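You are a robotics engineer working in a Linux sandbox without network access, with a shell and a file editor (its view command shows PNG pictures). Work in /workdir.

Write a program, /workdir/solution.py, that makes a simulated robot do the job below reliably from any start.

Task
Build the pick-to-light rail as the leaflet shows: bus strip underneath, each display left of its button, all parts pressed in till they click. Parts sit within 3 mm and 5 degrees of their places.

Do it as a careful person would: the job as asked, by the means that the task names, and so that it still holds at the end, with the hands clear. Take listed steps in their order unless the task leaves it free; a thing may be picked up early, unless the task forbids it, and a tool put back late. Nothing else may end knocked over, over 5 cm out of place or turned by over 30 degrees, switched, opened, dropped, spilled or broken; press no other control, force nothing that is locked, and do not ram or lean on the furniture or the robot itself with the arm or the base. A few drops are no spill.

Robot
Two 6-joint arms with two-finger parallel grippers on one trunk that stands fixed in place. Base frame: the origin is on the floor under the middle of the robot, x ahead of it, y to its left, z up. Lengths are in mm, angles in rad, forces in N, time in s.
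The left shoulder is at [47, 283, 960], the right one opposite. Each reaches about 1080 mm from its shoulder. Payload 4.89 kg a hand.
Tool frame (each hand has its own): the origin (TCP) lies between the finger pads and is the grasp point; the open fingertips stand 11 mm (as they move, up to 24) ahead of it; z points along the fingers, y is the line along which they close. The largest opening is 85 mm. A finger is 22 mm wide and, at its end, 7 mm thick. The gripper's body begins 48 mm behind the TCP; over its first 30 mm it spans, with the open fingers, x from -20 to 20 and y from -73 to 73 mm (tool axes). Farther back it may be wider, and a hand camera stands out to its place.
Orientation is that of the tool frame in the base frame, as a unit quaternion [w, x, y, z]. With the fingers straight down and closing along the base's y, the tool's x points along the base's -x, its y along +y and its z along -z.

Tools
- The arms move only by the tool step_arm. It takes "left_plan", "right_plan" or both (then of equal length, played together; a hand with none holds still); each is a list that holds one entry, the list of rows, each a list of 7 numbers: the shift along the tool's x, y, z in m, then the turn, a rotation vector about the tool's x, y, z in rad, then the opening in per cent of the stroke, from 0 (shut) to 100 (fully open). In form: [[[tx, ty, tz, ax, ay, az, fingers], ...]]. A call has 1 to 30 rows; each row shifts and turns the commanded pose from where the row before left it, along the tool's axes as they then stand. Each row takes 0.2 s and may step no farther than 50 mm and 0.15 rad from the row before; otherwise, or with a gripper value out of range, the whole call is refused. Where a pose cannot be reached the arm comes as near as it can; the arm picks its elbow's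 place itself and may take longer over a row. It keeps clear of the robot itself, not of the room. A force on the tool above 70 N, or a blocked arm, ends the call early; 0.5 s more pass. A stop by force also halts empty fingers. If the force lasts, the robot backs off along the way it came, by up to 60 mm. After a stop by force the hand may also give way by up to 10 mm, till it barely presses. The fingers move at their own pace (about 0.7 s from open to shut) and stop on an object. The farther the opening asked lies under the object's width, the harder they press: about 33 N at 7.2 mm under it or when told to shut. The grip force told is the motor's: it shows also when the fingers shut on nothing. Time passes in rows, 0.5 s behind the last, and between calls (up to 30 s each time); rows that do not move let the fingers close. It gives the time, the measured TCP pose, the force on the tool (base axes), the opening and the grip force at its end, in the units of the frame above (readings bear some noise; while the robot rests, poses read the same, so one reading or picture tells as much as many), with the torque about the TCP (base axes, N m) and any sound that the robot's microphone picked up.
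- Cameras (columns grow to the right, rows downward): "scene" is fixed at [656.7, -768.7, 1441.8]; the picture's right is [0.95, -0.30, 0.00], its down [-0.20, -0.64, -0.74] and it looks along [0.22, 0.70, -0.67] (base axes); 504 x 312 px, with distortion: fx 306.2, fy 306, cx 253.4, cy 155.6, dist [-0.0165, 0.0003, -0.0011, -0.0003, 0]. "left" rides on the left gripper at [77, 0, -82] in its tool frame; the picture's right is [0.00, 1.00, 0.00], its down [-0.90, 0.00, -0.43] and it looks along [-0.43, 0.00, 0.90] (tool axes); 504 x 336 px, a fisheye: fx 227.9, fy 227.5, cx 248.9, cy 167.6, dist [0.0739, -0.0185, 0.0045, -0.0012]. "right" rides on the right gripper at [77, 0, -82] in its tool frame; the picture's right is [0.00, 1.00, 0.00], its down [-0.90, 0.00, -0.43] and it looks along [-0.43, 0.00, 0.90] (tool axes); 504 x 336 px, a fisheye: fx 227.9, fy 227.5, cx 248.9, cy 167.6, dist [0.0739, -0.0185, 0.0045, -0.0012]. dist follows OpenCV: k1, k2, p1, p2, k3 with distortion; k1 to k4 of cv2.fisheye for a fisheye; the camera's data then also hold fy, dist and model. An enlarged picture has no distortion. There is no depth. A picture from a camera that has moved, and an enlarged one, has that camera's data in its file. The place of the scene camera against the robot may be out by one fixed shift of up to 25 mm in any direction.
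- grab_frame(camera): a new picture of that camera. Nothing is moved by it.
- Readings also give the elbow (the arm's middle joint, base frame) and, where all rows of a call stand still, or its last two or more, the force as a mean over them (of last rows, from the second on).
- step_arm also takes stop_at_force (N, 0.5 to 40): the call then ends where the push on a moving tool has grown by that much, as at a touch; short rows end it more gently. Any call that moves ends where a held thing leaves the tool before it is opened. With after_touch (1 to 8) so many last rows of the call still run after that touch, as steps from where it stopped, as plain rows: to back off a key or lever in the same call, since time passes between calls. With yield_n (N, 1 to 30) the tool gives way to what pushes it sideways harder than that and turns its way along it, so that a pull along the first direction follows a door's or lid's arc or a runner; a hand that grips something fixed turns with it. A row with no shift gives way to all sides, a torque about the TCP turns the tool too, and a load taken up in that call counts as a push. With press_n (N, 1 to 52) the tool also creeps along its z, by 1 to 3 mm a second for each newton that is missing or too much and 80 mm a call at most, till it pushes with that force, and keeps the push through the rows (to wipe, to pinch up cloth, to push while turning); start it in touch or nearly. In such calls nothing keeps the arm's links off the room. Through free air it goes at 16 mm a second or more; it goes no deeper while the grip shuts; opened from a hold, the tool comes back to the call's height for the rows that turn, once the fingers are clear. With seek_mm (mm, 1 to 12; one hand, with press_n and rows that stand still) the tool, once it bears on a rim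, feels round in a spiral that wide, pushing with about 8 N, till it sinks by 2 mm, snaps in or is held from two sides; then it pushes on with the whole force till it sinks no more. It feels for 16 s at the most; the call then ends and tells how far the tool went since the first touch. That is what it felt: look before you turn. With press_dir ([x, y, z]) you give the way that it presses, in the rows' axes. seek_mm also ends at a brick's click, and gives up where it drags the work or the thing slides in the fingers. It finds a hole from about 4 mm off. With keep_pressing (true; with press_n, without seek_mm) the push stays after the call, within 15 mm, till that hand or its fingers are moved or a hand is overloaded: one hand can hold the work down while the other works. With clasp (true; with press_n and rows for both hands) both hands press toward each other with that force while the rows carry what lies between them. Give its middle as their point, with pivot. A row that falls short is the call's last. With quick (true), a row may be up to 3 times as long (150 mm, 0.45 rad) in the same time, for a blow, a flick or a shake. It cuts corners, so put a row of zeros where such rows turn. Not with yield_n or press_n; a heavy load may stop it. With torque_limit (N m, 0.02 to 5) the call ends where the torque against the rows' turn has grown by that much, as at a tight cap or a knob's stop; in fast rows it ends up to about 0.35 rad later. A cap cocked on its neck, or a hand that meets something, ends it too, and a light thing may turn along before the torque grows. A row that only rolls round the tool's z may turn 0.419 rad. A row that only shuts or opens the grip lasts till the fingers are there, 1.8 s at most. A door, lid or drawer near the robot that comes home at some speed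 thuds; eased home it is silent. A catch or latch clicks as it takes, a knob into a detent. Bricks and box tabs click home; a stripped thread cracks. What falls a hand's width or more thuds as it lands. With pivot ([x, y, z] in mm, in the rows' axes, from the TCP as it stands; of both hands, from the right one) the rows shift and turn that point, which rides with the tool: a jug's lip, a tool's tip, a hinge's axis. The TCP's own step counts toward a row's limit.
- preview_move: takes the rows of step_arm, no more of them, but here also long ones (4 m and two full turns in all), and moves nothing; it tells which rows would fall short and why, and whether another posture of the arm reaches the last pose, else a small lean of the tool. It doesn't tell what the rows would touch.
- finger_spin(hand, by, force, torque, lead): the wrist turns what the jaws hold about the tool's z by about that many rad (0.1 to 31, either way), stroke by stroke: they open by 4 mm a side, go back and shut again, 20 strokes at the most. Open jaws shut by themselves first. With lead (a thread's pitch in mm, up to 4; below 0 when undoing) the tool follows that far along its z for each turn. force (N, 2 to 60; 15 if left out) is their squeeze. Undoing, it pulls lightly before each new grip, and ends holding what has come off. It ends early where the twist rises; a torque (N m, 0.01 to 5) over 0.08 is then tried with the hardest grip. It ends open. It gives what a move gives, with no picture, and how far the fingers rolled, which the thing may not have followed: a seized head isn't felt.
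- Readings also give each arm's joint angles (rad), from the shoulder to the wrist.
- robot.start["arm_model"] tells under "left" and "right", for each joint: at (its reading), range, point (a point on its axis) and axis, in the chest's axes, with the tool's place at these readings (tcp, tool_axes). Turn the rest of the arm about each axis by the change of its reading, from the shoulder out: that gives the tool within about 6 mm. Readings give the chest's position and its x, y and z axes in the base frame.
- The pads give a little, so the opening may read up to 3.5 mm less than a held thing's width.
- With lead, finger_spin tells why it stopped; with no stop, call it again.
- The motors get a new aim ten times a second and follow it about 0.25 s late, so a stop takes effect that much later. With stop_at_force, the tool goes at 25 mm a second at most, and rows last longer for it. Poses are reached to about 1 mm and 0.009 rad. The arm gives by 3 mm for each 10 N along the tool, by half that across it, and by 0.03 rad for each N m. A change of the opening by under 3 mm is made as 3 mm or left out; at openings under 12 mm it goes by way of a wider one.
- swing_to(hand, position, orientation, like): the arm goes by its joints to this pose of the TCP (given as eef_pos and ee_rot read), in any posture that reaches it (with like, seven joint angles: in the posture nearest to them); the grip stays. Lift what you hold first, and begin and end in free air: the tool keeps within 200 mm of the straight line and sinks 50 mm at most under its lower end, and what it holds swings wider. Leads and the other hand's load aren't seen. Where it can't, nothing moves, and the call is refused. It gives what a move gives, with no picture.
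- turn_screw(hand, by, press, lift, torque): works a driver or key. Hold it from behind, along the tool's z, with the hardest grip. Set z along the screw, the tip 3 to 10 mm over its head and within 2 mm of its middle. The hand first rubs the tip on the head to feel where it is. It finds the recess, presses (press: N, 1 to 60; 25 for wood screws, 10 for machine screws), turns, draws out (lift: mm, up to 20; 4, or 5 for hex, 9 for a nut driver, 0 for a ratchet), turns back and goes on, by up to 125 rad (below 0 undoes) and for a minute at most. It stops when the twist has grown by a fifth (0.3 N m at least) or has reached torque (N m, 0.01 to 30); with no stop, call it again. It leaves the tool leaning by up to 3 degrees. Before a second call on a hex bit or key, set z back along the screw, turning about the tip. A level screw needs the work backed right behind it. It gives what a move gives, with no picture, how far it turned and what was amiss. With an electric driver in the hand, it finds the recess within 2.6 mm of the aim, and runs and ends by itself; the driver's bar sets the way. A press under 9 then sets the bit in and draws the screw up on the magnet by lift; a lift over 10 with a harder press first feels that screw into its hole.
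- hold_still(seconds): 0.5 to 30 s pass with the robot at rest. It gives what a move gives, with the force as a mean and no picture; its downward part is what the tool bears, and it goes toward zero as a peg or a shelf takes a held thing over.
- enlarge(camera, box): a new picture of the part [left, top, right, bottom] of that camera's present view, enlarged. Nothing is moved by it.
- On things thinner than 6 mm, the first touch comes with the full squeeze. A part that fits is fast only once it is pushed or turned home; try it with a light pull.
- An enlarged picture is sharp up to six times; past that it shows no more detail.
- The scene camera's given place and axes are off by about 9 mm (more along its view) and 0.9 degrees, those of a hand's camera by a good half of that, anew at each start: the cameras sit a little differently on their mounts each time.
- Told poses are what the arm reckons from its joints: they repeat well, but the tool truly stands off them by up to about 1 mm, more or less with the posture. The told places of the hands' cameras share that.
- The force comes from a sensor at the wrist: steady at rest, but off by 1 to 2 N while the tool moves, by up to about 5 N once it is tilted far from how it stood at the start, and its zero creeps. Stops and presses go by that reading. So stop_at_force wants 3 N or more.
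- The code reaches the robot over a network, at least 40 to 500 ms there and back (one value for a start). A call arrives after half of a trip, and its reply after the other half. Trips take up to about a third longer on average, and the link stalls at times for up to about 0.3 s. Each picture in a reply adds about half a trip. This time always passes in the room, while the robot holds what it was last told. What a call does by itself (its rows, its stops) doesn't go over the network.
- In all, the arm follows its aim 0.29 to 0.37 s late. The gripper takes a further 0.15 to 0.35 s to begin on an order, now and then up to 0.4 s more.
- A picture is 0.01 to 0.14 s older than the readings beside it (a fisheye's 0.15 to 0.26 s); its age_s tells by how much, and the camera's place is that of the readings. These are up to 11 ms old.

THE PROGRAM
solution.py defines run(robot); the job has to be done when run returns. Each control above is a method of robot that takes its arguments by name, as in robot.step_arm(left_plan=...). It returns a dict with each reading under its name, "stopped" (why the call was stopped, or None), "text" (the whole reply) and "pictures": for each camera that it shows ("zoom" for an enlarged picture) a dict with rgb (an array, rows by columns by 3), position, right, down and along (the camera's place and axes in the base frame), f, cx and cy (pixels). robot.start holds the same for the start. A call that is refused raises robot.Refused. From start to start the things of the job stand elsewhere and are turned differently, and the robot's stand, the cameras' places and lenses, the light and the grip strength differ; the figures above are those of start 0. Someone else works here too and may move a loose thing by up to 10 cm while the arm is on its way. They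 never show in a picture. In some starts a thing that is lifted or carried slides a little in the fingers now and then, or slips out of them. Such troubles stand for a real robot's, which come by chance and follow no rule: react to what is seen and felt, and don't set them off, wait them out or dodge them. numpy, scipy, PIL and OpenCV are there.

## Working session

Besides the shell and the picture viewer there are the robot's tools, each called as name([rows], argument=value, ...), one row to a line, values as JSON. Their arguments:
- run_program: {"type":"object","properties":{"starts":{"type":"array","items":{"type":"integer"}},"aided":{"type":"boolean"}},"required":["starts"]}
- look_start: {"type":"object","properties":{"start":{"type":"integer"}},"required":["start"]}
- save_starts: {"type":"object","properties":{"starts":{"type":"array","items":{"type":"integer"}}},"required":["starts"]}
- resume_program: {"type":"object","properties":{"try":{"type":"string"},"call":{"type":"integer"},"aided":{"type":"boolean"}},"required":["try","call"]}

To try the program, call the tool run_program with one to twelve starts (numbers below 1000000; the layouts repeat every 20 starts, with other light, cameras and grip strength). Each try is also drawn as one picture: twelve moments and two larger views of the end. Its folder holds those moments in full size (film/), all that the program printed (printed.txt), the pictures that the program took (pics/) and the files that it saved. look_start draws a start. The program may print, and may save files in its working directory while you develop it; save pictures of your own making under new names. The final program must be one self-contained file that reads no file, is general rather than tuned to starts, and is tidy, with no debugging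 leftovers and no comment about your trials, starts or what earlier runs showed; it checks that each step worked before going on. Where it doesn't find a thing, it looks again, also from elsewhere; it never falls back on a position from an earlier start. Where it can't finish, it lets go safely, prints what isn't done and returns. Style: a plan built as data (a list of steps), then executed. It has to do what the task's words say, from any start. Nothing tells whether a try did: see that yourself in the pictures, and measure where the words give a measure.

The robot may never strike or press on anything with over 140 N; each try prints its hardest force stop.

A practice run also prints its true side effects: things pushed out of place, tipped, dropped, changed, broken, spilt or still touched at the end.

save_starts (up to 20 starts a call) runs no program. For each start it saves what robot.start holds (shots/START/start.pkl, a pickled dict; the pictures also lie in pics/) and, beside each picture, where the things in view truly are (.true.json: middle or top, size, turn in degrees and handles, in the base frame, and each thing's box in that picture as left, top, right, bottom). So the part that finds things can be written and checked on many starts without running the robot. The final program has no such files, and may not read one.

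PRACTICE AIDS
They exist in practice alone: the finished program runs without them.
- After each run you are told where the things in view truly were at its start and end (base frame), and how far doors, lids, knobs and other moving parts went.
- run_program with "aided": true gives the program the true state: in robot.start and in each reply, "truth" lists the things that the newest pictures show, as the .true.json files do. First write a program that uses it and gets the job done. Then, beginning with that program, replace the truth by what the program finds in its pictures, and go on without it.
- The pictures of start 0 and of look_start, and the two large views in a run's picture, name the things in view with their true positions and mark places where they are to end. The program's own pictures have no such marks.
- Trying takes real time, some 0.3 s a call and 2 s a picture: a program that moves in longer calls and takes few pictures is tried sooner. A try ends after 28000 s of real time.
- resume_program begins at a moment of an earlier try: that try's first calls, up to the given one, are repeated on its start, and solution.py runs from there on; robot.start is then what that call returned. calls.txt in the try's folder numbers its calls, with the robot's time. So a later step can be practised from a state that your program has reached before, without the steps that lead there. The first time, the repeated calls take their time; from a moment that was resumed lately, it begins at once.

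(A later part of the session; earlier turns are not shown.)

```bash
cd /workdir && cat w/vis.py w/shapes.py
```

```text
import functools
import itertools
from dataclasses import dataclass

import cv2
import numpy as np
from scipy.ndimage import gaussian_filter1d, maximum_filter1d
from scipy.spatial.transform import Rotation

X, Y, Z = np.eye(3)
TABLE = 740.0


# ---------------------------------------------------------------- poses

def pose(position=(0, 0, 0), axes=np.eye(3)):
    T = np.eye(4)
    T[:3, :3], T[:3, 3] = axes, position
    return T


def shift(x=0.0, y=0.0, z=0.0):
    return pose((x, y, z))


def turn(axis, degrees):
    return pose(axes=cv2.Rodrigues(np.radians(degrees) * axis)[0])


def twist(v):
    """Pose from a shift (mm) and a rotation vector (degrees)."""
    return pose(v[:3], cv2.Rodrigues(np.radians(v[3:6]))[0])


def untwist(T):
    return np.r_[T[:3, 3], Rotation.from_matrix(T[:3, :3]).as_rotvec(degrees=True)]


def inv(T):
    return pose(-T[:3, :3].T @ T[:3, 3], T[:3, :3].T)


def apply(T, points):
    return np.asarray(points, float) @ T[:3, :3].T + T[:3, 3]


def unit(v):
    return v / (np.linalg.norm(v, axis=-1, keepdims=True) + 1e-12)


def heading(v):
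    return np.degrees(np.arctan2(v[1], v[0]))


# ---------------------------------------------------------------- shapes

def box(xs, ys, zs):
    return np.sort(np.array([xs, ys, zs], float), axis=1).T


def grown(b, by):
    return b + np.outer((-1, 1), by)


def corners(b):
    return np.array(list(itertools.product(*b.T)))


def surface(b, spacing):
    points = np.array(list(itertools.product(*[np.linspace(low, high, int((high - low) / spacing) + 2) for low, high in b.T])))
    return points[((points == b[0]) | (points == b[1])).any(1)]


def box_edges(b, radius=0.0, skip=()):
    """Edges (start, end, face normal, face normal, rounding) of a box, but for those of some faces."""
    edges = []
    for k, (si, sj) in itertools.product(range(3), itertools.product((0, 1), repeat=2)):
        i, j = [n for n in range(3) if n != k]
        normals = np.eye(3)[i] * (2 * si - 1), np.eye(3)[j] * (2 * sj - 1)
        if not any(n @ s > 0.5 for n in normals for s in skip):
            ends = b.copy()
            ends[:, i], ends[:, j] = b[si, i], b[sj, j]
            edges.append((*ends, *normals, radius))
    return edges


def line(start, end, n1=Z, n2=None):
    return np.array(start, float), np.array(end, float), unit(n1), unit(n1 if n2 is None else n2), 0.0


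class Shape:
    """Boxes that hide what lies behind them, and points along the edges that a camera can find."""

    def __init__(self, boxes, edges, spacing=2.0):
        self.boxes = boxes
        rows = []
        for a, b, n1, n2, radius in edges:
            length = np.linalg.norm(b - a)
            count = int(max(length - 3.5, 0) / max(spacing, length / 120)) + 1
            for s in np.linspace(1.75, length - 1.75, count) if count > 1 else [length / 2]:
                rows.append([*(a + (b - a) * s / length), *unit(b - a), *n1, *n2, radius])
        self.points, self.tangents, self.n1, self.n2, self.radius = np.split(np.array(rows), [3, 6, 9, 12], axis=1)

    @classmethod
    def joined(cls, pieces):
        """One shape from (shape, pose) pieces that are shifted but not turned."""
        whole = cls.__new__(cls)
        whole.boxes = [b + T[:3, 3] for shape, T in pieces for b in shape.boxes]
        whole.points = np.vstack([apply(T, shape.points) for shape, T in pieces])
        for name in ("tangents", "n1", "n2", "radius"):
            setattr(whole, name, np.vstack([getattr(shape, name) for shape, _ in pieces]))
        return whole

    def outline(self, T, eye, blockers=()):
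        """Edge points and their directions, in the shape's frame, that are seen from the eye."""
        local_eye = apply(inv(T), eye)
        sight = unit(local_eye - self.points)
        front1, front2 = (sight * self.n1).sum(1) > 0.03, (sight * self.n2).sum(1) > 0.03
        marked = (self.radius[:, 0] > 0) | ((self.n1 * self.n2).sum(1) > 0.99)
        seen = np.where(marked, front1 | front2, front1 ^ front2) & ~hidden(self.points, local_eye, self.boxes)
        for frame, boxes in blockers:
            local = inv(frame)
            seen &= ~hidden(apply(local @ T, self.points), apply(local, eye), boxes)
        corner = self.n1 + self.n2
        bulge = unit(np.cross(self.tangents, sight))
        bulge *= np.sign((bulge * corner).sum(1, keepdims=True))
        bulge[front1 & front2] = unit(corner)[front1 & front2]
        return (self.points + self.radius * (bulge - corner))[seen], self.tangents[seen]


def hidden(points, eye, boxes):
    way = eye - points
    way[np.abs(way) < 1e-6] = 1e-6
    out = np.zeros(len(points), bool)
    for low, high in boxes:
        a, b = (low - points) / way, (high - points) / way
        out |= np.maximum(a, b).min(1) > np.maximum(np.minimum(a, b).max(1), 0) + 0.001
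    return out


# ---------------------------------------------------------------- fitting shapes to pictures

# What a pixel looks like, and how well that suits each finish of a surface.
RED, GREEN, BLUE, YELLOW, BARE, DARK, PALE, SHADE, OTHER, UNSEEN = range(10)
DARK_TOP, DARK_SIDE, PALE_TOP, PALE_SIDE, WINDOW = range(4, 9)
SUITS = np.array([[2.0, -2, -2, -2, -2, -1.5, 0, -1, 0, 0],
                  [-2, 2.0, -2, -2, -2, -1.5, 0, -1, 0, 0],
                  [-2, -2, 2.0, -2, -2, -1.5, 0, -1, 0, 0],
                  [-2, -2, -2, 2.0, -2, -1.5, 0, -1, 0.5, 0],
                  [-1, -1, -1, -1, -2, 1.0, -0.5, -0.3, -0.5, 0],
                  [-1, -1, -1, -1, -1, 0.8, -0.5, 0.5, -0.5, 0],
                  [-2, -2, -2, -2, -2, -1.5, 1.0, -1.5, -0.5, 0],
                  [-1, -1, -1, -1, -0.2, 0.1, 0.4, 0.2, 0.2, 0],
                  [0.7, -1, -1, -1, -2, 1.0, 0.5, 0.5, 0.5, 0]], np.float32)


def camera_pose(picture):
    u, _, vt = np.linalg.svd(np.column_stack([picture["right"], picture["down"], picture["along"]]))
    return pose(picture["position"], u @ vt)


class View:
    """An enlarged picture and the pose of its camera (axes: right, down, along)."""

    def __init__(self, picture, tool, mount):
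        self.tool, self.pose = tool, tool @ mount
        self.rgb = np.asarray(picture["rgb"], np.float32)
        self.f, self.centre = picture["f"], np.array([picture["cx"], picture["cy"]])
        self.blockers = []

    @property
    def eye(self):
        return self.pose[:3, 3]

    def project(self, points, camera=None):
        q = apply(inv(self.pose if camera is None else camera), points)
        return self.centre + self.f * q[..., :2] / np.maximum(q[..., 2:], 1.0)

    def on_plane(self, pixels, height):
        pixels = np.asarray(pixels, float)
        rays = np.concatenate([(pixels - self.centre) / self.f, np.ones_like(pixels[..., :1])], -1) @ self.pose[:3, :3].T
        return self.eye + rays * (height - self.eye[2]) / np.minimum(rays[..., 2:], -1e-3)

    def shows(self, points, margin=4):
        uv = self.project(points)
        return np.all((uv > margin) & (uv < np.array(self.rgb.shape[1::-1]) - 1 - margin), axis=-1)

    def sample(self, pixels):
        flat = np.clip(pixels, -9, 9999).astype(np.float32).reshape(len(pixels), -1, 2)
        return cv2.remap(self.rgb, flat[..., 0], flat[..., 1], cv2.INTER_LINEAR,
                         borderMode=cv2.BORDER_REPLICATE).reshape(*pixels.shape[:-1], 3)

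    def tints(self):
        """Per pixel, the logarithms of red over green, blue over green, and green."""
        r, g, b = np.moveaxis(np.log(cv2.GaussianBlur(self.rgb, (0, 0), 1.0) + 4), 2, 0)
        return np.dstack([r - g, b - g, g])

    def classify(self, table_tint):
        """Label each pixel by its colour relative to the bare table."""
        red, blue, light = np.moveaxis(self.tints() - (*table_tint, 0), 2, 0)
        tan = (np.abs(red) < 0.07) & (np.abs(blue) < 0.12)
        light -= np.percentile(light[tan] if tan.any() else light, 60)
        smooth = np.hypot(*np.gradient(light)) < 0.04
        rules = {RED: red > 0.45, GREEN: (red < -0.35) & (blue < 0.05), BLUE: blue > 0.55, YELLOW: blue < -0.5,
                 BARE: tan & smooth & (light > -0.8), DARK: (light < -0.3) & (blue > 0.13), SHADE: light < -0.3,
                 PALE: blue > 0.15}
        self.labels = np.select(list(rules.values()), list(rules), OTHER).astype(np.uint8)
        self.labels[[0, -1]] = self.labels[:, [0, -1]] = UNSEEN
        for frame, boxes in self.blockers:
            self.cover(frame, boxes)

    def cover(self, frame, boxes):
        for b in boxes:
            hull = cv2.convexHull(np.clip(self.project(apply(frame, corners(b))), -9999, 9999).astype(np.int32))
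            cv2.fillConvexPoly(self.labels, hull, UNSEEN)

    def label_at(self, pixels):
        u, v = np.moveaxis(np.clip(pixels + 0.5, 0, np.array(self.labels.shape[::-1]) - 1).astype(np.int32), -1, 0)
        return self.labels[v, u]

    def agreement(self, shape, T, shifts=np.zeros((1, 3))):
        """Area (skin points) whose colour suits the shape at T moved by each shift, and the most there could be."""
        eye = apply(inv(T), self.eye)
        facing = (unit(eye - shape.skin[:, :3]) * shape.skin[:, 3:6]).sum(1)
        seen = (facing > 0) & ~hidden(shape.skin[:, :3], eye, shape.boxes)
        points, weight = apply(T, shape.skin[seen, :3]), facing[seen]
        finish = np.where(shape.skin[seen, 3:6] @ T[2, :3] > 0.7, *shape.skin[seen, 6:].T).astype(int)
        middle = points.mean(0)
        labels = self.label_at(self.project(points) + (self.project(middle + shifts) - self.project(middle))[:, None])
        return SUITS[finish, labels] @ weight, ((labels != UNSEEN) * SUITS[finish].max(1)) @ weight


class Scan:
    """Contrast across each visible edge point of a shape, out to `reach` mm either side."""
    STEP = 0.5

    def __init__(self, view, shape, T, reach, blockers=()):
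        points, tangents = shape.outline(T, view.eye, [*blockers, *view.blockers])
        inside = view.shows(apply(T, points))
        self.view, self.points = view, points[inside]
        if not len(self.points):
            return
        world = apply(T, self.points)
        self.pixels = view.project(world)
        along = view.project(apply(T, self.points + tangents[inside])) - self.pixels
        self.normals = unit(along)[:, ::-1] * (-1, 1)
        self.scale = float(np.median(view.f / ((world - view.eye) @ view.pose[:3, 2])))
        self.reach = max(reach * self.scale, 1.5)
        half = int((self.reach + 3) / self.STEP)
        self.offsets = np.arange(-half, half + 1) * self.STEP
        grid = (self.pixels[:, None, None] + self.offsets[:, None, None] * self.normals[:, None, None]
                + np.linspace(-0.8, 0.8, 5)[:, None] * along[:, None, None])
        slope = gaussian_filter1d(view.sample(grid).mean(2), 1.8, axis=1, order=1) / self.STEP
        self.contrast = np.linalg.norm(slope, axis=2)

    def moved(self, T, camera=None):
        """How far each point has moved across its edge, in pixels, with the shape at T."""
        return ((self.view.project(apply(T, self.points), camera) - self.pixels) * self.normals).sum(1)

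    def strength(self):
        c = self.contrast
        crest = c >= maximum_filter1d(c, 5, axis=1)
        return crest * c ** 2 / (c ** 2 + 5.0 ** 2)

    def pick(self):
        """Take the best edge near each point."""
        c, rows = self.contrast, np.arange(len(self.points))
        merit = self.strength() * (np.abs(self.offsets) <= self.reach) * np.exp(-(self.offsets / self.reach) ** 2)
        k = np.clip(merit.argmax(1), 1, len(self.offsets) - 2)
        bend = np.minimum(c[rows, k - 1] - 2 * c[rows, k] + c[rows, k + 1], -1e-6)
        self.found = self.offsets[k] + self.STEP * np.clip((c[rows, k - 1] - c[rows, k + 1]) / (2 * bend), -1, 1)
        self.weight = np.sqrt(self.strength()[rows, k]) * (merit[rows, k] > 0.05)
        return self

    def errors(self, T, camera=None):
        return (self.moved(T, camera) - self.found) * self.weight


def scans(views, shape, T, reach, blockers=()):
    return [s for s in (Scan(v, shape, T, reach, blockers) for v in views) if len(s.points)]


def vote(views, shape, T, spans, step, blockers=()):
    """Grid search round T for the pose whose edges meet most contrast. spans: (twist direction, range) each."""
    lever = max(np.linalg.norm(np.array(shape.boxes), axis=2).max(), 1.0)
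    reach = sum(span * (np.linalg.norm(d[:3]) + np.radians(np.linalg.norm(d[3:])) * lever) for d, span in spans)
    found = scans(views, shape, T, min(reach, 25.0), blockers)
    if not found:
        return T
    rates = [np.column_stack([s.moved(T @ twist(d * 0.1)) * 10 for d, _ in spans]) for s in found]
    mm_per_unit = np.max([np.percentile(np.abs(r), 90, axis=0) / s.scale for s, r in zip(found, rates)], axis=0)
    counts = [int(min(np.ceil(span * rate / step), 20)) for (_, span), rate in zip(spans, mm_per_unit)]
    grid = np.array(list(itertools.product(*[np.arange(-n, n + 1) * span / max(n, 1)
                                             for n, (_, span) in zip(counts, spans)])), np.float32)
    score = np.zeros(len(grid))
    for s, rate in zip(found, rates):
        keep = np.arange(0, len(rate), len(rate) // 300 + 1)
        width = max(0.5 * step * s.scale / s.STEP, 1.5)
        strength = np.minimum(gaussian_filter1d(s.strength()[keep], width, axis=1) * width * 2.5, 1)
        index = np.rint(grid @ rate[keep].T.astype(np.float32) / s.STEP).astype(np.int32) + len(s.offsets) // 2
        score += strength[np.arange(len(keep)), np.clip(index, 0, len(s.offsets) - 1)].sum(1) * len(rate) / len(keep)
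    score *= 1 - 0.02 * ((grid / [span for _, span in spans]) ** 2).sum(1)
    return T @ twist(grid[score.argmax()] @ np.array([d for d, _ in spans]))


def solve(errors, spread, start=None):
    """Robust least squares for parameters that are expected within `spread` of zero."""
    x = np.zeros(len(spread)) if start is None else start.copy()
    for _ in range(4):
        e = errors(x)
        J = np.column_stack([(errors(x + 0.01 * d) - e) / 0.01 for d in np.eye(len(x))])
        w = 0.25 / (1 + (e / 0.7) ** 2)
        prior = 1 / np.square(spread)
        x -= np.linalg.solve(J.T @ (J * w[:, None]) + np.diag(prior), J.T @ (w * e) + prior * x)
    return x


def refine(views, shape, T, spread, blockers=(), reaches=(1.0, 0.6, 0.4), frame=None):
    """Fit T to the nearest edges. spread: the play (mm, degrees) along and about the axes of `frame`.
    Returns the pose and the share of the shape's visible edges that was found."""
    frame = T if frame is None else frame
    x, spread = np.zeros(6), np.maximum(spread, 1e-4)

    def placed(v):
        return frame @ twist(v) @ inv(frame) @ T

    for reach in reaches:
        found = [s.pick() for s in scans(views, shape, placed(x), reach, blockers)]
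        if not found:
            return T, 0.0
        x = solve(lambda v: np.concatenate([s.errors(placed(v)) for s in found]), spread, x)
    hits = np.concatenate([(np.abs(s.moved(placed(x)) - s.found) < max(0.25 * s.scale, 1.0)) & (s.weight > 0.35)
                           for s in found])
    return placed(x), float(hits.mean()) * min(len(hits) / 20, 1)


# ---------------------------------------------------------------- the kit
# Frames: x along the rail, away from the channel's arrow; z up from the underside.

WIDTH, FOOT, LEDGE, WALL = 40.0, 8.5, 10.0, 18.0
HALF_RAIL, HALF_STRIP, GROOVE_FLOOR = 245.5, 227.5, 3.0
LAYOUT = ["cap", "long display", "narrow cover", "short display", "strip", "wide cover", "button",
          "narrow cover", "short display", "wide cover", "button", "lamp", "cap"]
LENGTH = {"cap": 15, "long display": 83, "short display": 57, "button": 37, "lamp": 45,
          "narrow cover": 20, "wide cover": 30, "strip": 29}
TOP = {"cap": 22.7, "long display": 22.6, "short display": 22.6, "button": 22.6, "lamp": 19.8,
       "narrow cover": 18.5, "wide cover": 18.5, "strip": 27.5}
KNOBS = {"long display": (BLUE, 25.2, 12, 26.5), "short display": (RED, 12.7, 12, 26.5),
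         "button": (GREEN, 0, 12, 26.5), "lamp": (YELLOW, 0, 16.5, 33)}     # colour, x, radius, top
BAR, FEED = 5.8, -50.0
RIBS = np.cumsum([0] + [LENGTH[kind] + 1 for kind in LAYOUT]) - 244.0
POCKETS = (RIBS[:-1] + RIBS[1:]) / 2


def channel_shape():
    boxes, edges = [], []
    slopes = [unit(np.array([2.0 * q, 0, 1.3])) for q in (-1, 1)]
    for s in (-1, 1):
        boxes += [box((-HALF_RAIL, HALF_RAIL), (18 * s, 20 * s), (0, WALL - 0.05)),
                  box((-HALF_RAIL, HALF_RAIL), (17 * s, 20 * s), (0, 16))]
        edges += [line((-HALF_RAIL, y * s, WALL), (HALF_RAIL, y * s, WALL)) for y in (17.95, 20)]
        edges += [line((a + 2, 7.95 * s, LEDGE), (b - 2, 7.95 * s, LEDGE)) for a, b in zip(RIBS, RIBS[1:])]
        for x in RIBS:
            boxes.append(box((x - 1.25, x + 1.25), (8 * s, 17 * s), (0, 15)))
            edges.append(line((x, 8 * s, 17), (x, 17 * s, 17), *slopes))
            for q, slope in zip((-1, 1), slopes):
                side = x + 1.3 * q
                edges += [line((side, 8 * s, 15), (side, 17 * s, 15), q * X, slope),
                          line((side, 8 * s, LEDGE), (side, 17 * s, LEDGE), q * X)]
    return Shape(boxes, edges)


def skin(b, top, side):
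    """Points on the faces of a box: position, normal and the finish expected there."""
    rows = []
    for k, end in itertools.product(range(3), (0, 1)):
        spans = [[b[end, n]] if n == k else np.linspace(b[0, n] + 1.8, b[1, n] - 1.8, int(np.ptp(b[:, n]) / 3.5))
                 for n in range(3)]
        normal = np.eye(3)[k] * (2 * end - 1)
        rows += [[*p, *normal, top, side] for p in itertools.product(*spans)]
    return np.array(rows)


def module_shape(kind):
    half = LENGTH[kind] / 2
    head = box((-half, half), (-WIDTH / 2, WIDTH / 2), (FOOT, TOP[kind]))
    foot = box((1.2 - half, half - 1.2), (-16.6, 16.6), (0, FOOT))
    shape = Shape([grown(head, -0.25), grown(foot, -0.25)], box_edges(head, 0.6) + box_edges(foot, 0.6, skip=[Z]))
    finish = (PALE_TOP, PALE_SIDE) if "cover" in kind else (DARK_TOP, DARK_SIDE)
    shape.skin = np.vstack([skin(head, *finish), skin(foot, *finish)])
    if kind in KNOBS:
        colour, middle, radius, top = KNOBS[kind]
        shape.boxes += [box((middle - a * radius, middle + a * radius), (-b * radius, b * radius), (TOP[kind], top - 0.5))
                        for a, b in ((0.95, 0.5), (0.78, 0.78), (0.5, 0.95))]
        x, y, z = shape.skin[:, :3].T
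        face = z == TOP[kind]
        shape.skin[face & (np.abs(y) < 11) & (x < middle - radius) & ("display" in kind), 6:] = WINDOW
        shape.skin[face & (np.hypot(x - middle, y) < radius + 1), 2] = top
        shape.skin[face & (np.hypot(x - middle, y) < radius + 1), 6:] = colour
    return shape


def strip_shape():
    bar = box((-HALF_STRIP, HALF_STRIP), (-6.5, 6.5), (0, BAR))
    block = box((FEED - 13, FEED + 13), (-14, 14), (9.5, TOP["strip"]))
    neck = box((FEED - 13, FEED + 13), (-6, 6), (BAR, 9.5))
    stripes = [line((-HALF_STRIP + 3, y, BAR), (HALF_STRIP - 3, y, BAR)) for y in (-4.6, -2, 2, 4.6)]
    shape = Shape([grown(b, -0.25) for b in (block, bar, neck)], box_edges(bar, 0.6) + box_edges(block, 0.6) + stripes)
    shape.skin = skin(block, GREEN, GREEN)
    return shape


def finger_reach(opening):
    """How far the fingertips stand ahead of the grasp point."""
    return np.sqrt(55.5 ** 2 - (opening / 2 - 6.5) ** 2) - 31.3


def pad_shape(opening):
    boxes, edges = [], []
    tip, half, rounding = finger_reach(opening), 10.9, 4.7
    root = tip - 37.2
    for s in (-1, 1):
        y = s * (opening / 2 - 0.1)
        boxes.append(box((0.1 - half, half - 0.1), (y + 0.05 * s, y + 6.5 * s), (root, tip - rounding)))
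        edges += [line((-half, y, root), (-half, y, tip - rounding), -s * Y),
                  line((rounding - half, y, tip), (half - rounding, y, tip), -s * Y),
                  line((half, y + s, root), (half, y + 8 * s, root), X),
                  (np.array([half, y - 0.5 * s, tip]), np.array([half, y + 8 * s, tip]), X, Z, rounding)]
        edges += [line((half, y + d * s, root), (half, y + d * s, tip - rounding), X) for d in (1.55, 6.6)]
    return Shape(boxes, edges, spacing=1.0)


def finger_boxes(opening):
    tip, y = finger_reach(opening), opening / 2
    return [b for s in (-1, 1) for b in (box((-11.2, 11.2), (s * y, s * (y + 6.8)), (tip - 38, tip)),
                                         box((-8, 8), (s * (y + 6), s * (y + 13.8)), (tip - 45, tip - 7)),
                                         box((-17, 17), (s * (y - 2), s * (y + 33)), (-80, tip - 38)))]


@functools.cache
def hand_points(opening):
    """Points all over the hand, in the tool frame."""
    links = 63 + opening / 7
    body = [box((-20, 20), (-links, links), (-100, -48)), box((-38, 38), (-38, 38), (-290, -100)),
            box((-55, 100), (-20, 20), (-127, -83))]
    return np.vstack([surface(b, 3) for b in finger_boxes(opening)] + [surface(grown(b, 4), 9) for b in body])


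SHAPES = {kind: strip_shape() if kind == "strip" else module_shape(kind) for kind in LENGTH}
SHAPES["channel"] = channel_shape()
```

```bash
cd /workdir && cat w/arm.py w/rec.py w/find.py
```

```text
# ---------------------------------------------------------------- one arm

DOWN = pose(axes=np.diag([-1.0, 1.0, -1.0]))
STROKE = 85.0


def hand_pose(position, yaw=0.0, pitch=0.0):
    """Fingers down, turned by yaw; a positive pitch raises the camera."""
    return pose(position) @ turn(Z, yaw) @ turn(Y, pitch) @ DOWN


class Arm:
    UPPER, FORE, OFFSET, WRIST, TOOL = 425.0, 392.0, 134.0, 100.0, 242.0

    def __init__(self, robot, side):
        self.robot, self.side, self.sign = robot, side, 1 if side == "left" else -1
        self.base = np.add(robot.start["chest position"], robot.start["arm_model"][side]["point"][0])
        self.lens = robot.start["pictures"][side]
        self.clicks = 0
        self.read(robot.start)
        self.aim, self.grip = self.tool, STROKE
        self.table_tint, self.calibrated = None, False
        self.told_mount = self.mount = inv(self.tool) @ camera_pose(self.lens)

    def read(self, reply):
        w, *xyz = reply[self.side + "_ee_rot"]
        self.tool = pose(reply[self.side + "_eef_pos"], Rotation.from_quat([*xyz, w]).as_matrix())
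        self.opening, self.force = reply[self.side + "_opening"], np.array(reply[self.side + "_force"])
        self.stopped = reply["stopped"]
        self.clicks += sum(line.count("snap") + line.count("click") for line in reply["text"].splitlines() if "heard" in line)
        if reply["stopped"] and 'as much as was asked' not in reply["stopped"] or "heard" in reply["text"]: log("reply", reply["stopped"], [l for l in reply["text"].splitlines() if "heard" in l])  #dev

    def posture(self, T):
        """Stretch from shoulder to wrist (mm), the wrist's height, the arm's bearing and the last joint's angle."""
        z = T[:3, 2]
        w = T[:3, 3] - self.TOOL * z - self.base
        bearing = np.arctan2(w[1], w[0]) + self.sign * np.arcsin(min(1.0, self.OFFSET / np.hypot(w[0], w[1])))
        c, s = np.cos(bearing), np.sin(bearing)
        link = unit(np.array([-z[2] * c, -z[2] * s, z[0] * c + z[1] * s]))
        wrist = w - self.WRIST * link
        roll = np.arctan2(T[:3, 1] @ link, -T[:3, 0] @ link)
        return np.hypot(wrist[0] * c + wrist[1] * s, wrist[2]), wrist[2] + self.base[2], np.degrees(bearing), np.degrees(roll)

    def reaches(self, T, spare=8.0):
        stretch, height, _, roll = self.posture(T)
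        return 300 < stretch < self.UPPER + self.FORE - spare and height > TABLE + 95 and abs(roll) < 173 - spare / 2

    def path(self, poses, step=45.0, start=None):
        """Straight lines through the poses, turning the way round that the last joint allows."""
        here, out = self.aim if start is None else start, []
        for goal in poses:
            a, b = (Rotation.from_matrix((T @ DOWN)[:3, :3]).as_euler("ZYX", degrees=True) for T in (here, goal))
            (*_, bearing0, roll0), (*_, bearing1, roll1) = self.posture(here), self.posture(goal)
            b[0] += 360 * round((a[0] + bearing1 - bearing0 - roll1 + roll0 - b[0]) / 360)
            way = goal[:3, 3] - here[:3, 3]
            count = int(max(np.linalg.norm(way), 6.5 * np.linalg.norm(b - a)) / step) + 1
            shares = np.arange(1, count + 1)[:, None] / count
            axes = Rotation.from_euler("ZYX", a + shares * (b - a), degrees=True).as_matrix()
            out += [pose(p, R) @ DOWN for p, R in zip(here[:3, 3] + shares * way, axes)] + [goal]
            here = goal
        return out

    def follow(self, path, **options):
        """Send the poses as rows. False if the motion was stopped."""
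        for first in range(0, len(path), 30):
            rows = []
            for T in path[first:first + 30]:
                step = untwist(inv(self.aim) @ T)
                rows.append([*(step[:3] / 1000).tolist(), *np.radians(step[3:]).tolist(), 100 * self.grip / STROKE])
                self.aim = T
            self.read(self.robot.step_arm(**{self.side + "_plan": [rows]}, **options))
            miss = untwist(inv(self.aim) @ self.tool)
            lost = self.stopped or "press_n" in options or np.abs(miss).max() > 3
            self.aim = self.tool if lost else self.aim @ twist(0.4 * miss)
            if self.stopped:
                return False
        return True

    def move(self, *poses, step=45.0, **options):
        return self.follow(self.path(poses, step), **options)

    def press(self, force):
        """Push straight down, giving way sideways, then ease off."""
        down = (-self.aim[2, :3]).tolist()
        self.follow([self.aim] * 8, press_n=force, press_dir=down, yield_n=2)
        log("pressing", force, self.force, self.tool[2, 3])  #dev
        self.follow([self.aim] * 4, press_n=2, press_dir=down)

        self.grip = opening
        self.follow([self.aim] * 2)

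    def look(self, points):
        """An enlarged picture that takes in the given points."""
        local = apply(inv(self.tool @ self.mount), points)
        flat = local[:, :2] / np.maximum(local[:, 2:], 1.0)
        middle, half = (flat.min(0) + flat.max(0)) / 2, max(np.ptp(flat, axis=0).max() / 2, 0.17)
        lens = self.lens
        matrix = np.array([[lens["f"], 0, lens["cx"]], [0, lens["fy"], lens["cy"]], [0, 0, 1]])
        window = middle + half * np.array([[[-1, -0.2], [1, -0.2], [-1, 0.2], [1, 0.2]]])
        pixels = cv2.fisheye.distortPoints(window, matrix, np.asarray(lens["dist"], float))[0]
        size = np.array(lens["rgb"].shape[1::-1])
        low = np.clip(pixels.min(0), 0, size - 12)
        high = np.clip(pixels.max(0), low + 12, size)
        reply = self.robot.enlarge(camera=self.side, box=[int(round(v)) for v in (*low, *high)])
        picture = reply["pictures"]["zoom"]
        tool = pose(self.tool[:3, 3], camera_pose(picture)[:3, :3] @ self.told_mount[:3, :3].T)
        view = View(picture, tool, self.mount)
        view.blockers = [(tool, [grown(b, 0.4) for b in finger_boxes(self.opening)])]
        return view

    def calibrate(self):
        """Find where the camera really sits from a picture of the open fingers. Gives the share of edges found."""
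        self.mount = self.told_mount
        view = self.look(apply(self.tool, corners(box((-11, 11), (-54, 54), (-26, 12)))))
        view.blockers = []
        pads, fits = pad_shape(self.opening), []
        for offset in itertools.product((-8, 0, 8), (-6, 6), range(-18, 19, 3)):
            T = vote([view], pads, view.tool @ shift(*offset), [(np.eye(6)[k], (5, 7, 2)[k]) for k in range(3)], 0.7)
            fits.append(refine([view], pads, T, [3, 3, 5, 0.5, 0.5, 0.5], frame=view.pose, reaches=(1.5, 0.8, 0.4)))
        T, share = max(fits, key=lambda fit: fit[1])
        self.mount = inv(T) @ view.pose
        return share


# ---- dev recording
import pickle as _pk
_n=[0]
_look=Arm.look
def _rec_look(self,points):
    import sys
    e=self.robot.enlarge; got={}
    class P:
        def __getattr__(s,k): return getattr(rob,k)
        def enlarge(s,**kw):
            r=e(**kw); got.update(r); got['box']=kw['box']; return r
    rob=self.robot; self.robot=P()
    try: v=_look(self,points)
    finally: self.robot=rob
    f=sys._getframe(1); tag=f.f_code.co_name
    if tag.startswith('<'): tag=f.f_back.f_code.co_name
    _pk.dump(dict(pic=got['pictures']['zoom'],tool=v.tool,eef=self.tool,mount=self.mount,told=self.told_mount,side=self.side,o=self.opening,tag=tag,box=got['box'],truth=got.get('truth')),open(f'v{_n[0]:03d}.pkl','wb'))
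    v.n=_n[0]; _n[0]+=1
    return v
Arm.look=_rec_look
_clock=[0]
_read=Arm.read
def _rec_read(self,reply):
    _clock[0]=reply.get('clock',0); _read(self,reply)
Arm.read=_rec_read
def _fmt(a):
    if isinstance(a,np.ndarray) and a.shape==(4,4):
        e=Rotation.from_matrix(a[:3,:3] if a[2,2]>-0.3 else (a@DOWN)[:3,:3]); 
        import warnings
        with warnings.catch_warnings():
            warnings.simplefilter('ignore'); e=e.as_euler('ZYX',degrees=True)
        return '<%.1f %.1f %.1f|%.1f %.1f %.1f>'%(*a[:3,3],*e)
    if isinstance(a,np.ndarray): return '['+' '.join('%.2f'%x for x in a.ravel())+']'
    if isinstance(a,(float,np.floating)): return '%.2f'%a
    return str(a)
def log(*a):
    with open('log.txt','a') as f: f.write('%6.1f v%03d '%(_clock[0],_n[0]-1)+' '.join(map(_fmt,a))+'\n')
def show(view,*items):
    im=np.ascontiguousarray((255*(view.rgb/255.)**0.7).astype(np.uint8))
    for k,(shape,T) in enumerate(items):
        P=shape.outline(T,view.eye,view.blockers)[0]
        for u,v in view.project(apply(T,P)):
            if abs(u)<5000 and abs(v)<5000: cv2.circle(im,(int(u*16),int(v*16)),12,[(0,255,255),(255,0,255),(0,255,0)][k%3],-1,cv2.LINE_AA,4)
    cv2.imwrite(f'o{view.n:03d}.jpg',im[...,::-1])
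def keep(view,tag,kind,T0,T):
    _pk.dump(dict(n=view.n,tag=tag,kind=kind,T0=T0,T=T,blockers=view.blockers),open(f'k{view.n:03d}{tag}.pkl','wb'))


# ---------------------------------------------------------------- finding things on the table

CELL = 2.0
GRID = np.stack(np.meshgrid(np.arange(560, 1160, CELL), np.arange(-720, 720, CELL), indexing="ij"), -1)
RESTS = {"foot": np.eye(4), "end": turn(Y, -90), "other end": turn(Y, 90),
         "side": turn(X, 90), "other side": turn(X, -90), "head": turn(X, 180)}
FLAT = np.array([3.0, 3.0, 0, 0, 0, 3.0])


def cells(points):
    index = np.rint((np.asarray(points)[..., :2] - GRID[0, 0]) / CELL).astype(int)
    return tuple(np.moveaxis(np.clip(index, 0, np.array(GRID.shape[:2]) - 1), -1, 0))


def lying(kind, rest, xy, yaw):
    """Pose of a thing that rests on the table, with its middle over xy."""
    points = apply(RESTS[rest], np.vstack([corners(grown(b, 0.25)) for b in SHAPES[kind].boxes]))
    x, y, _ = (points.min(0) + points.max(0)) / 2
    return shift(*xy, TABLE) @ turn(Z, yaw) @ shift(-x, -y, -points[:, 2].min()) @ RESTS[rest]


def fit_flat(views, shape, T, span, angle):
    """Fit a thing that rests on the table and is within span (mm) and angle (degrees) of T."""
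    x, y, z = T[:3, :3]
    T = vote(views, shape, T, [(np.r_[x, 0, 0, 0], span), (np.r_[y, 0, 0, 0], span), (np.r_[0, 0, 0, z], angle)], 0.6)
    return refine(views, shape, T, FLAT, frame=pose(T[:3, 3]), reaches=(1.5, 1.0, 0.7))


def colour_match(views, shape, T):
    area, most = np.sum([view.agreement(shape, T) for view in views], axis=0)[:, 0]
    return area / max(most, 20.0), area


def map_table(views):
    """The cells of the table top, and those of them that no view shows as bare."""
    points = np.dstack([GRID, np.full(GRID.shape[:2], TABLE + 5)])
    bare = np.any([view.label_at(view.project(points)) == BARE for view in views], axis=0).astype(np.uint8)
    _, patches, sizes, _ = cv2.connectedComponentsWithStats(cv2.erode(bare, np.ones((5, 5))), connectivity=4)
    widest = patches == 1 + sizes[1:, cv2.CC_STAT_AREA].argmax()
    top = cv2.fillConvexPoly(np.zeros_like(bare), cv2.convexHull(cv2.findNonZero(widest.astype(np.uint8))), 1)
    return top, cv2.morphologyEx(top & ~bare, cv2.MORPH_CLOSE, np.ones((2, 2)))


def find_bar(taken, length, width):
    """Middle and direction of the bar of that size that stands out best against the table."""
    best, size = (-np.inf, None, None), 2 * (max(taken.shape) // 2) + 60
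    long, wide = int(length / CELL), int(width / CELL) | 1
    for yaw in np.arange(0, 180, 1.0):
        warp = cv2.getRotationMatrix2D((taken.shape[1] / 2, taken.shape[0] / 2), 90 - yaw, 1)
        warp[:, 2] += (size - taken.shape[1]) / 2, (size - taken.shape[0]) / 2
        turned = cv2.warpAffine(taken * np.uint8(255), warp, (size, size))
        core, hem = (cv2.boxFilter(turned, cv2.CV_32F, k, normalize=False) for k in ((long, wide), (long + 16, wide + 12)))
        score = core / (long * wide) - (hem - core) / ((long + 16) * (wide + 12) - long * wide)
        _, top, _, at = cv2.minMaxLoc(score)
        if top > best[0]:
            best = top, GRID[0, 0] + CELL * (cv2.invertAffineTransform(warp) @ (*at, 1))[::-1], yaw
    return best[1:]


def find_long(views, taken, kind, shape):
    """The channel or the strip: pose and share of its edges found."""
    xy, yaw = find_bar(taken, *((2 * HALF_RAIL, WIDTH) if kind == "channel" else (2 * HALF_STRIP, 14)))
    fits = []
    for way in (0, 180):
        T = shift(*xy, TABLE) @ turn(Z, yaw + way)
        T = vote(views, shape, T, [(np.r_[X, 0, 0, 0], 10), (np.r_[Y, 0, 0, 0], 6), (np.r_[0, 0, 0, Z], 1.5)], 1.0)
        T, share = fit_flat(views, shape, T, 2, 0.3)
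        fits.append((T, share * (colour_match(views, shape, T)[0] > 0.4 if kind == "strip" else 1)))
    return max(fits, key=lambda fit: fit[1])


def recognise(views, xy, options):
    """The (kind, rest) option that best explains the pictures round xy: quality, kind and pose."""
    views = [v for v in views if v.shows([*xy, TABLE + 10], -10)]
    shifts = np.array([(x, y, 0) for x in range(-18, 19, 3) for y in range(-18, 19, 3)], float)
    guesses = []
    for kind, rest in options:
        for yaw in range(0, 180 if rest == "foot" and "display" not in kind else 360, 10):
            T = lying(kind, rest, xy, yaw)
            area = sum(view.agreement(SHAPES[kind], T, shifts)[0] for view in views)
            guesses.append((area.max(), kind, pose(shifts[area.argmax()]) @ T))
    fits = []
    for _, kind, T in sorted(guesses, key=lambda guess: -guess[0])[:10]:
        T, share = fit_flat(views, SHAPES[kind], T, 4, 8)
        match, area = colour_match(views, SHAPES[kind], T)
        fits.append((area * share, match * share, kind, T))
    return max(fits, key=lambda fit: fit[0])[1:]


def outline_cells(T, b):
    return cv2.convexHull(np.column_stack(cells(apply(T, corners(b)))[::-1]).astype(np.int32))


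def erase(taken, kind, T):
    for b in SHAPES[kind].boxes:
        cv2.fillConvexPoly(taken, outline_cells(T, grown(b, 8)), 0)


def find_modules(views, taken):
    """Recognise the module-sized patches of taken cells, and erase them. Gives (quality, kind, pose) each."""
    kinds = [kind for kind in LENGTH if kind != "strip"]
    usual = [(kind, "foot") for kind in kinds] + [("cap", "end")]
    tumbled = [option for option in itertools.product(kinds, RESTS) if option not in usual]
    found, tried = [], np.zeros(taken.shape, bool)
    while True:
        depth = cv2.distanceTransform(taken, cv2.DIST_L2, 5) * CELL
        peaks = (depth >= cv2.dilate(depth, np.ones((13, 13)))) & (depth > 5) & (depth < 32) & ~tried
        if not peaks.any():
            return sorted(found, key=lambda fit: -fit[0])
        peak = np.unravel_index(np.argmax(peaks * depth), depth.shape)
        _, patches = cv2.connectedComponents((depth > 0.7 * depth[peak]).astype(np.uint8))
        patch = patches == patches[peak]
        tried |= patch
        if np.ptp(GRID[patch], axis=0).max() < 100:
            fit = recognise(views, GRID[patch].mean(0), usual)
            if fit[0] < 0.4:
                fit = max(fit, recognise(views, GRID[patch].mean(0), tumbled), key=lambda f: f[0])
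            log("found", fit[1], fit[0], fit[2])  #dev
            if fit[0] > 0.3:
                found.append(fit)
                erase(taken, *fit[1:])
```

```bash
cd /workdir && cat w/plan.py
```

```text
# ---------------------------------------------------------------- what is where, and how to move it

HOVER = 38.0
PITCHES = (0, 10, -10, 20, -20, 30, -30, 38, -38, 45, -45, 52, -52)


class Setback(Exception):
    """A step did not go as expected; it is tried again after a fresh look at the table."""


@dataclass(eq=False)
class Part:
    kind: str
    pose: np.ndarray
    moved: bool = False


@dataclass
class Move:
    """One pick and place: the tool's pose at the pick, and the part's pose at the end."""
    arm: Arm
    width: float
    opening: int
    grasp: np.ndarray
    target: np.ndarray
    final: bool = False


def raised(T, by):
    return shift(z=by) @ T


def seat(slot):
    """Pose of a seated part in the channel's frame."""
    return shift(z=GROOVE_FLOOR) if LAYOUT[slot] == "strip" else shift(POCKETS[slot], 0, LEDGE)


@functools.cache
def body_points(kind):
    return np.vstack([surface(b, 5) for b in SHAPES[kind].boxes])


def turns_to_upright(T):
    return round(1 - T[2, 2])


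def grasps(kind, T):
    """Ways to hold a resting part: (closing axis in the part's frame, width, pitch, tool pose)."""
    head = grown(SHAPES[kind].boxes[0], 0.25)
    lowest = max(apply(T, corners(head))[:, 2].min() + (7.5 if kind == "strip" else 1.8), TABLE + 2.5)
    for pitch, axis, side in itertools.product(PITCHES, (1, 0, 2), (1, -1)):
        width, middle = np.ptp(head[:, axis]), head.mean(0)
        if axis == 2:
            width = max(b[1, 2] for b in SHAPES[kind].boxes)
            middle[2] = width / 2
        if abs(T[2, axis]) < 0.2 and width < 70:
            tool = hand_pose(apply(T, middle), heading(side * T[:3, axis]) - 90, pitch)
            tool = tool @ shift(z=6 - finger_reach(width - 2))
            heel = apply(tool, [(x, 0, finger_reach(width - 2) - 3) for x in (-8, 8)])[:, 2].min() - 3
            yield axis, width, pitch, raised(tool, lowest - heel)


class World:
    """The channel, the parts seated in it, the loose parts and the other things on the table."""

    def __init__(self, arms):
        self.arms, self.channel, self.seated, self.loose = arms, None, [], []
        self.table_top, self.others = None, np.full(GRID.shape[:2], TABLE, np.float32)

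    def update(self, views):
        """Work out afresh what lies where from views of the whole table."""
        self.table_top, taken = map_table(views)
        channel, share = find_long(views, taken, "channel", self.rail())
        log("channel", channel, share)  #dev
        self.channel, self.loose = channel if share > 0.5 else None, []
        cv2.fillConvexPoly(taken, outline_cells(channel, box((-252, 252), (-28, 28), (0, 0))), 0)
        if LAYOUT.index("strip") not in self.seated:
            T, share = find_long(views, taken, "strip", SHAPES["strip"])
            log("strip", T, share)  #dev
            if share > 0.5:
                self.loose.append(Part("strip", T))
                erase(taken, "strip", T)
        self.loose += [Part(kind, T) for _, kind, T in find_modules(views, taken)]
        # What is left is taken to rise backwards from its front edge, as the leaflets do.
        left = cv2.dilate(cv2.morphologyEx(taken, cv2.MORPH_OPEN, np.ones((5, 5))), np.ones((5, 5)))
        depth = np.cumsum(left, axis=0) * CELL
        self.others = (TABLE + ((left > 0) | (depth > 80)) * np.minimum(20 + 2.2 * depth, 280)).astype(np.float32)

    def next_move(self, slot):
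        """The part to handle next for this slot and its move; a neighbour is shifted if it blocks the way."""
        place = apply(self.channel, (POCKETS[slot], 0, 0))
        parts = sorted((p for p in self.loose if p.kind == LAYOUT[slot]),
                       key=lambda p: (not p.moved, np.linalg.norm(p.pose[:3, 3] - place)))
        for part in parts:
            if move := Planner(self, part, slot).next_move(part.pose):
                part.moved = True
                return part, move
        near = [p.pose[:3, 3] for p in parts] + [place]
        gaps = {p: min(np.linalg.norm(p.pose[:3, 3] - q) for q in near) for p in self.loose if p not in parts and not p.moved}
        for other in sorted(gaps, key=gaps.get) if parts else ():
            if gaps[other] < 110 and (move := next(Planner(self, other, None).relays(other.pose), None)):
                other.moved = True
                return other, move
        raise Setback(f"the {LAYOUT[slot]} cannot be reached" if parts else f"no {LAYOUT[slot]} was found")

    def rail(self):
        """The channel and the parts seated in it, as one shape."""
        return Shape.joined([(SHAPES["channel"], np.eye(4))] + [(SHAPES[LAYOUT[slot]], seat(slot)) for slot in self.seated])

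    def heights(self, without=None):
        """How high things reach over each cell, with a margin round loose things."""
        blocks = [(part.pose, grown(b, 2)) for part in self.loose if part is not without for b in SHAPES[part.kind].boxes]
        if self.channel is not None:
            blocks += [(self.channel, box((-HALF_RAIL, HALF_RAIL), (-20, 20), (0, WALL - 1)))]
            blocks += [(self.channel @ seat(slot), grown(b, (0, -2, 0))) for slot in self.seated for b in SHAPES[LAYOUT[slot]].boxes]
        heights = np.zeros_like(self.others)
        for T, b in sorted(blocks, key=lambda block: apply(block[0], corners(block[1]))[:, 2].max()):
            cv2.fillConvexPoly(heights, outline_cells(T, b), apply(T, corners(b))[:, 2].max())
        return np.maximum(heights, self.others)

    def free_spots(self, heights):
        """Well spread places on the table with room round them, the best first."""
        room = cv2.distanceTransform(self.table_top & (heights <= TABLE), cv2.DIST_L2, 5) * CELL
        far = np.max([np.linalg.norm(GRID - arm.base[:2], axis=2) for arm in self.arms], axis=0)
        merit = np.where(room > 28, np.minimum(room, 60) - 0.15 * np.maximum(far, 800), -np.inf)
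        spots = []
        while len(spots) < 24 and np.isfinite(merit.max()):
            spots.append(GRID.reshape(-1, 2)[merit.argmax()])
            merit[np.linalg.norm(GRID - spots[-1], axis=2) < 45] = -np.inf
        return spots


def overlap(heights, points):
    """How far the points would have to rise to clear everything under them."""
    return (heights[cells(points)] - points[:, 2]).max()


class Planner:
    """Finds the picks and places that take one part to its seat."""

    def __init__(self, world, part, slot):
        self.world, self.kind, self.slot = world, part.kind, slot
        self.heights = world.heights(without=part)
        self.spots = world.free_spots(self.heights)

    def fits(self, arm, tool, opening):
        return (arm.reaches(tool) and arm.reaches(raised(tool, HOVER))
                and overlap(self.heights, apply(tool, hand_points(opening))) < 0)

    def opening(self, arm, tool, width):
        """The opening with which the hand gets round the part, or None."""
        return next((int(width + play) for play in (14, 8) if self.fits(arm, tool, int(width + play))), None)

    def insertions(self, T):
        if turns_to_upright(T):
            return
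        strip, place = self.kind == "strip", self.world.channel @ seat(self.slot)
        outward = np.sign(POCKETS[self.slot]) * place[:3, 0]
        flips = (0,) if strip or "display" in self.kind else (0, 180)
        moves = []
        for (axis, width, pitch, tool), flip, arm in itertools.product(grasps(self.kind, T), flips, self.world.arms):
            if axis == (0 if strip else 1) and abs(pitch) <= 30:
                target = place @ turn(Z, flip)
                end = pose(outward * (4.5 if self.kind == "cap" else 0)) @ target @ inv(T) @ tool
                tool = T @ inv(target) @ end
                opening = self.fits(arm, end, int(width + 6)) and self.opening(arm, tool, width)
                if opening:
                    view_of_rail = self.kind == "cap" and end[:3, 0] @ outward > 0
                    swing = abs(arm.posture(end)[3] - arm.posture(tool)[3])
                    cost = abs(pitch) + (pitch < 0) + 5 * view_of_rail + swing / 60 + arm.posture(end)[0] / 200
                    moves.append((cost, Move(arm, width, opening, tool, target, True)))
        yield from (move for _, move in sorted(moves, key=lambda entry: entry[0]))

    def relays(self, T):
        """Moves to a free spot on the table; those that turn the part towards upright come first."""
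        holds = [(arm, axis, width, pitch, tool, opening)
                 for (axis, width, pitch, tool), arm in itertools.product(grasps(self.kind, T), self.world.arms)
                 if (opening := self.opening(arm, tool, width))]
        middle = apply(T, body_points(self.kind)).mean(0)
        for tipping, spot in itertools.product((True, False) if turns_to_upright(T) else (False,), self.spots):
            for (arm, axis, width, pitch, tool, opening), yaw in itertools.product(holds, (0, 45, -45, 90, -90, 135, -135, 180)):
                if tipping and not 38 <= abs(pitch) <= 52:
                    continue
                tipped = turn(Z, yaw) @ turn(tool[:3, 1], -90 * np.sign(pitch) * tipping) @ pose(-middle) @ T
                if tipping and tipped[2, 2] < T[2, 2] + (0.5 if self.kind != "long display" else -0.5):
                    continue
                target = shift(*spot, TABLE + 0.25 - apply(tipped, body_points(self.kind))[:, 2].min()) @ tipped
                if (self.fits(arm, target @ inv(T) @ tool, int(width + 8))
                        and overlap(self.heights, apply(raised(target, 1), body_points(self.kind))) < 0):
                    yield Move(arm, width, opening, tool, target)
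                    break

    def search(self, T, relays):
        """The first of the moves that seat the part with so many stops on the table, or None."""
        if not relays:
            return next(self.insertions(T), None)
        if turns_to_upright(T) <= relays:
            return next((move for move in itertools.islice(self.relays(T), 30) if self.search(move.target, relays - 1)), None)

    def next_move(self, T):
        return next(filter(None, (self.search(T, relays) for relays in range(3 + (turns_to_upright(T) > 0)))), None)
```

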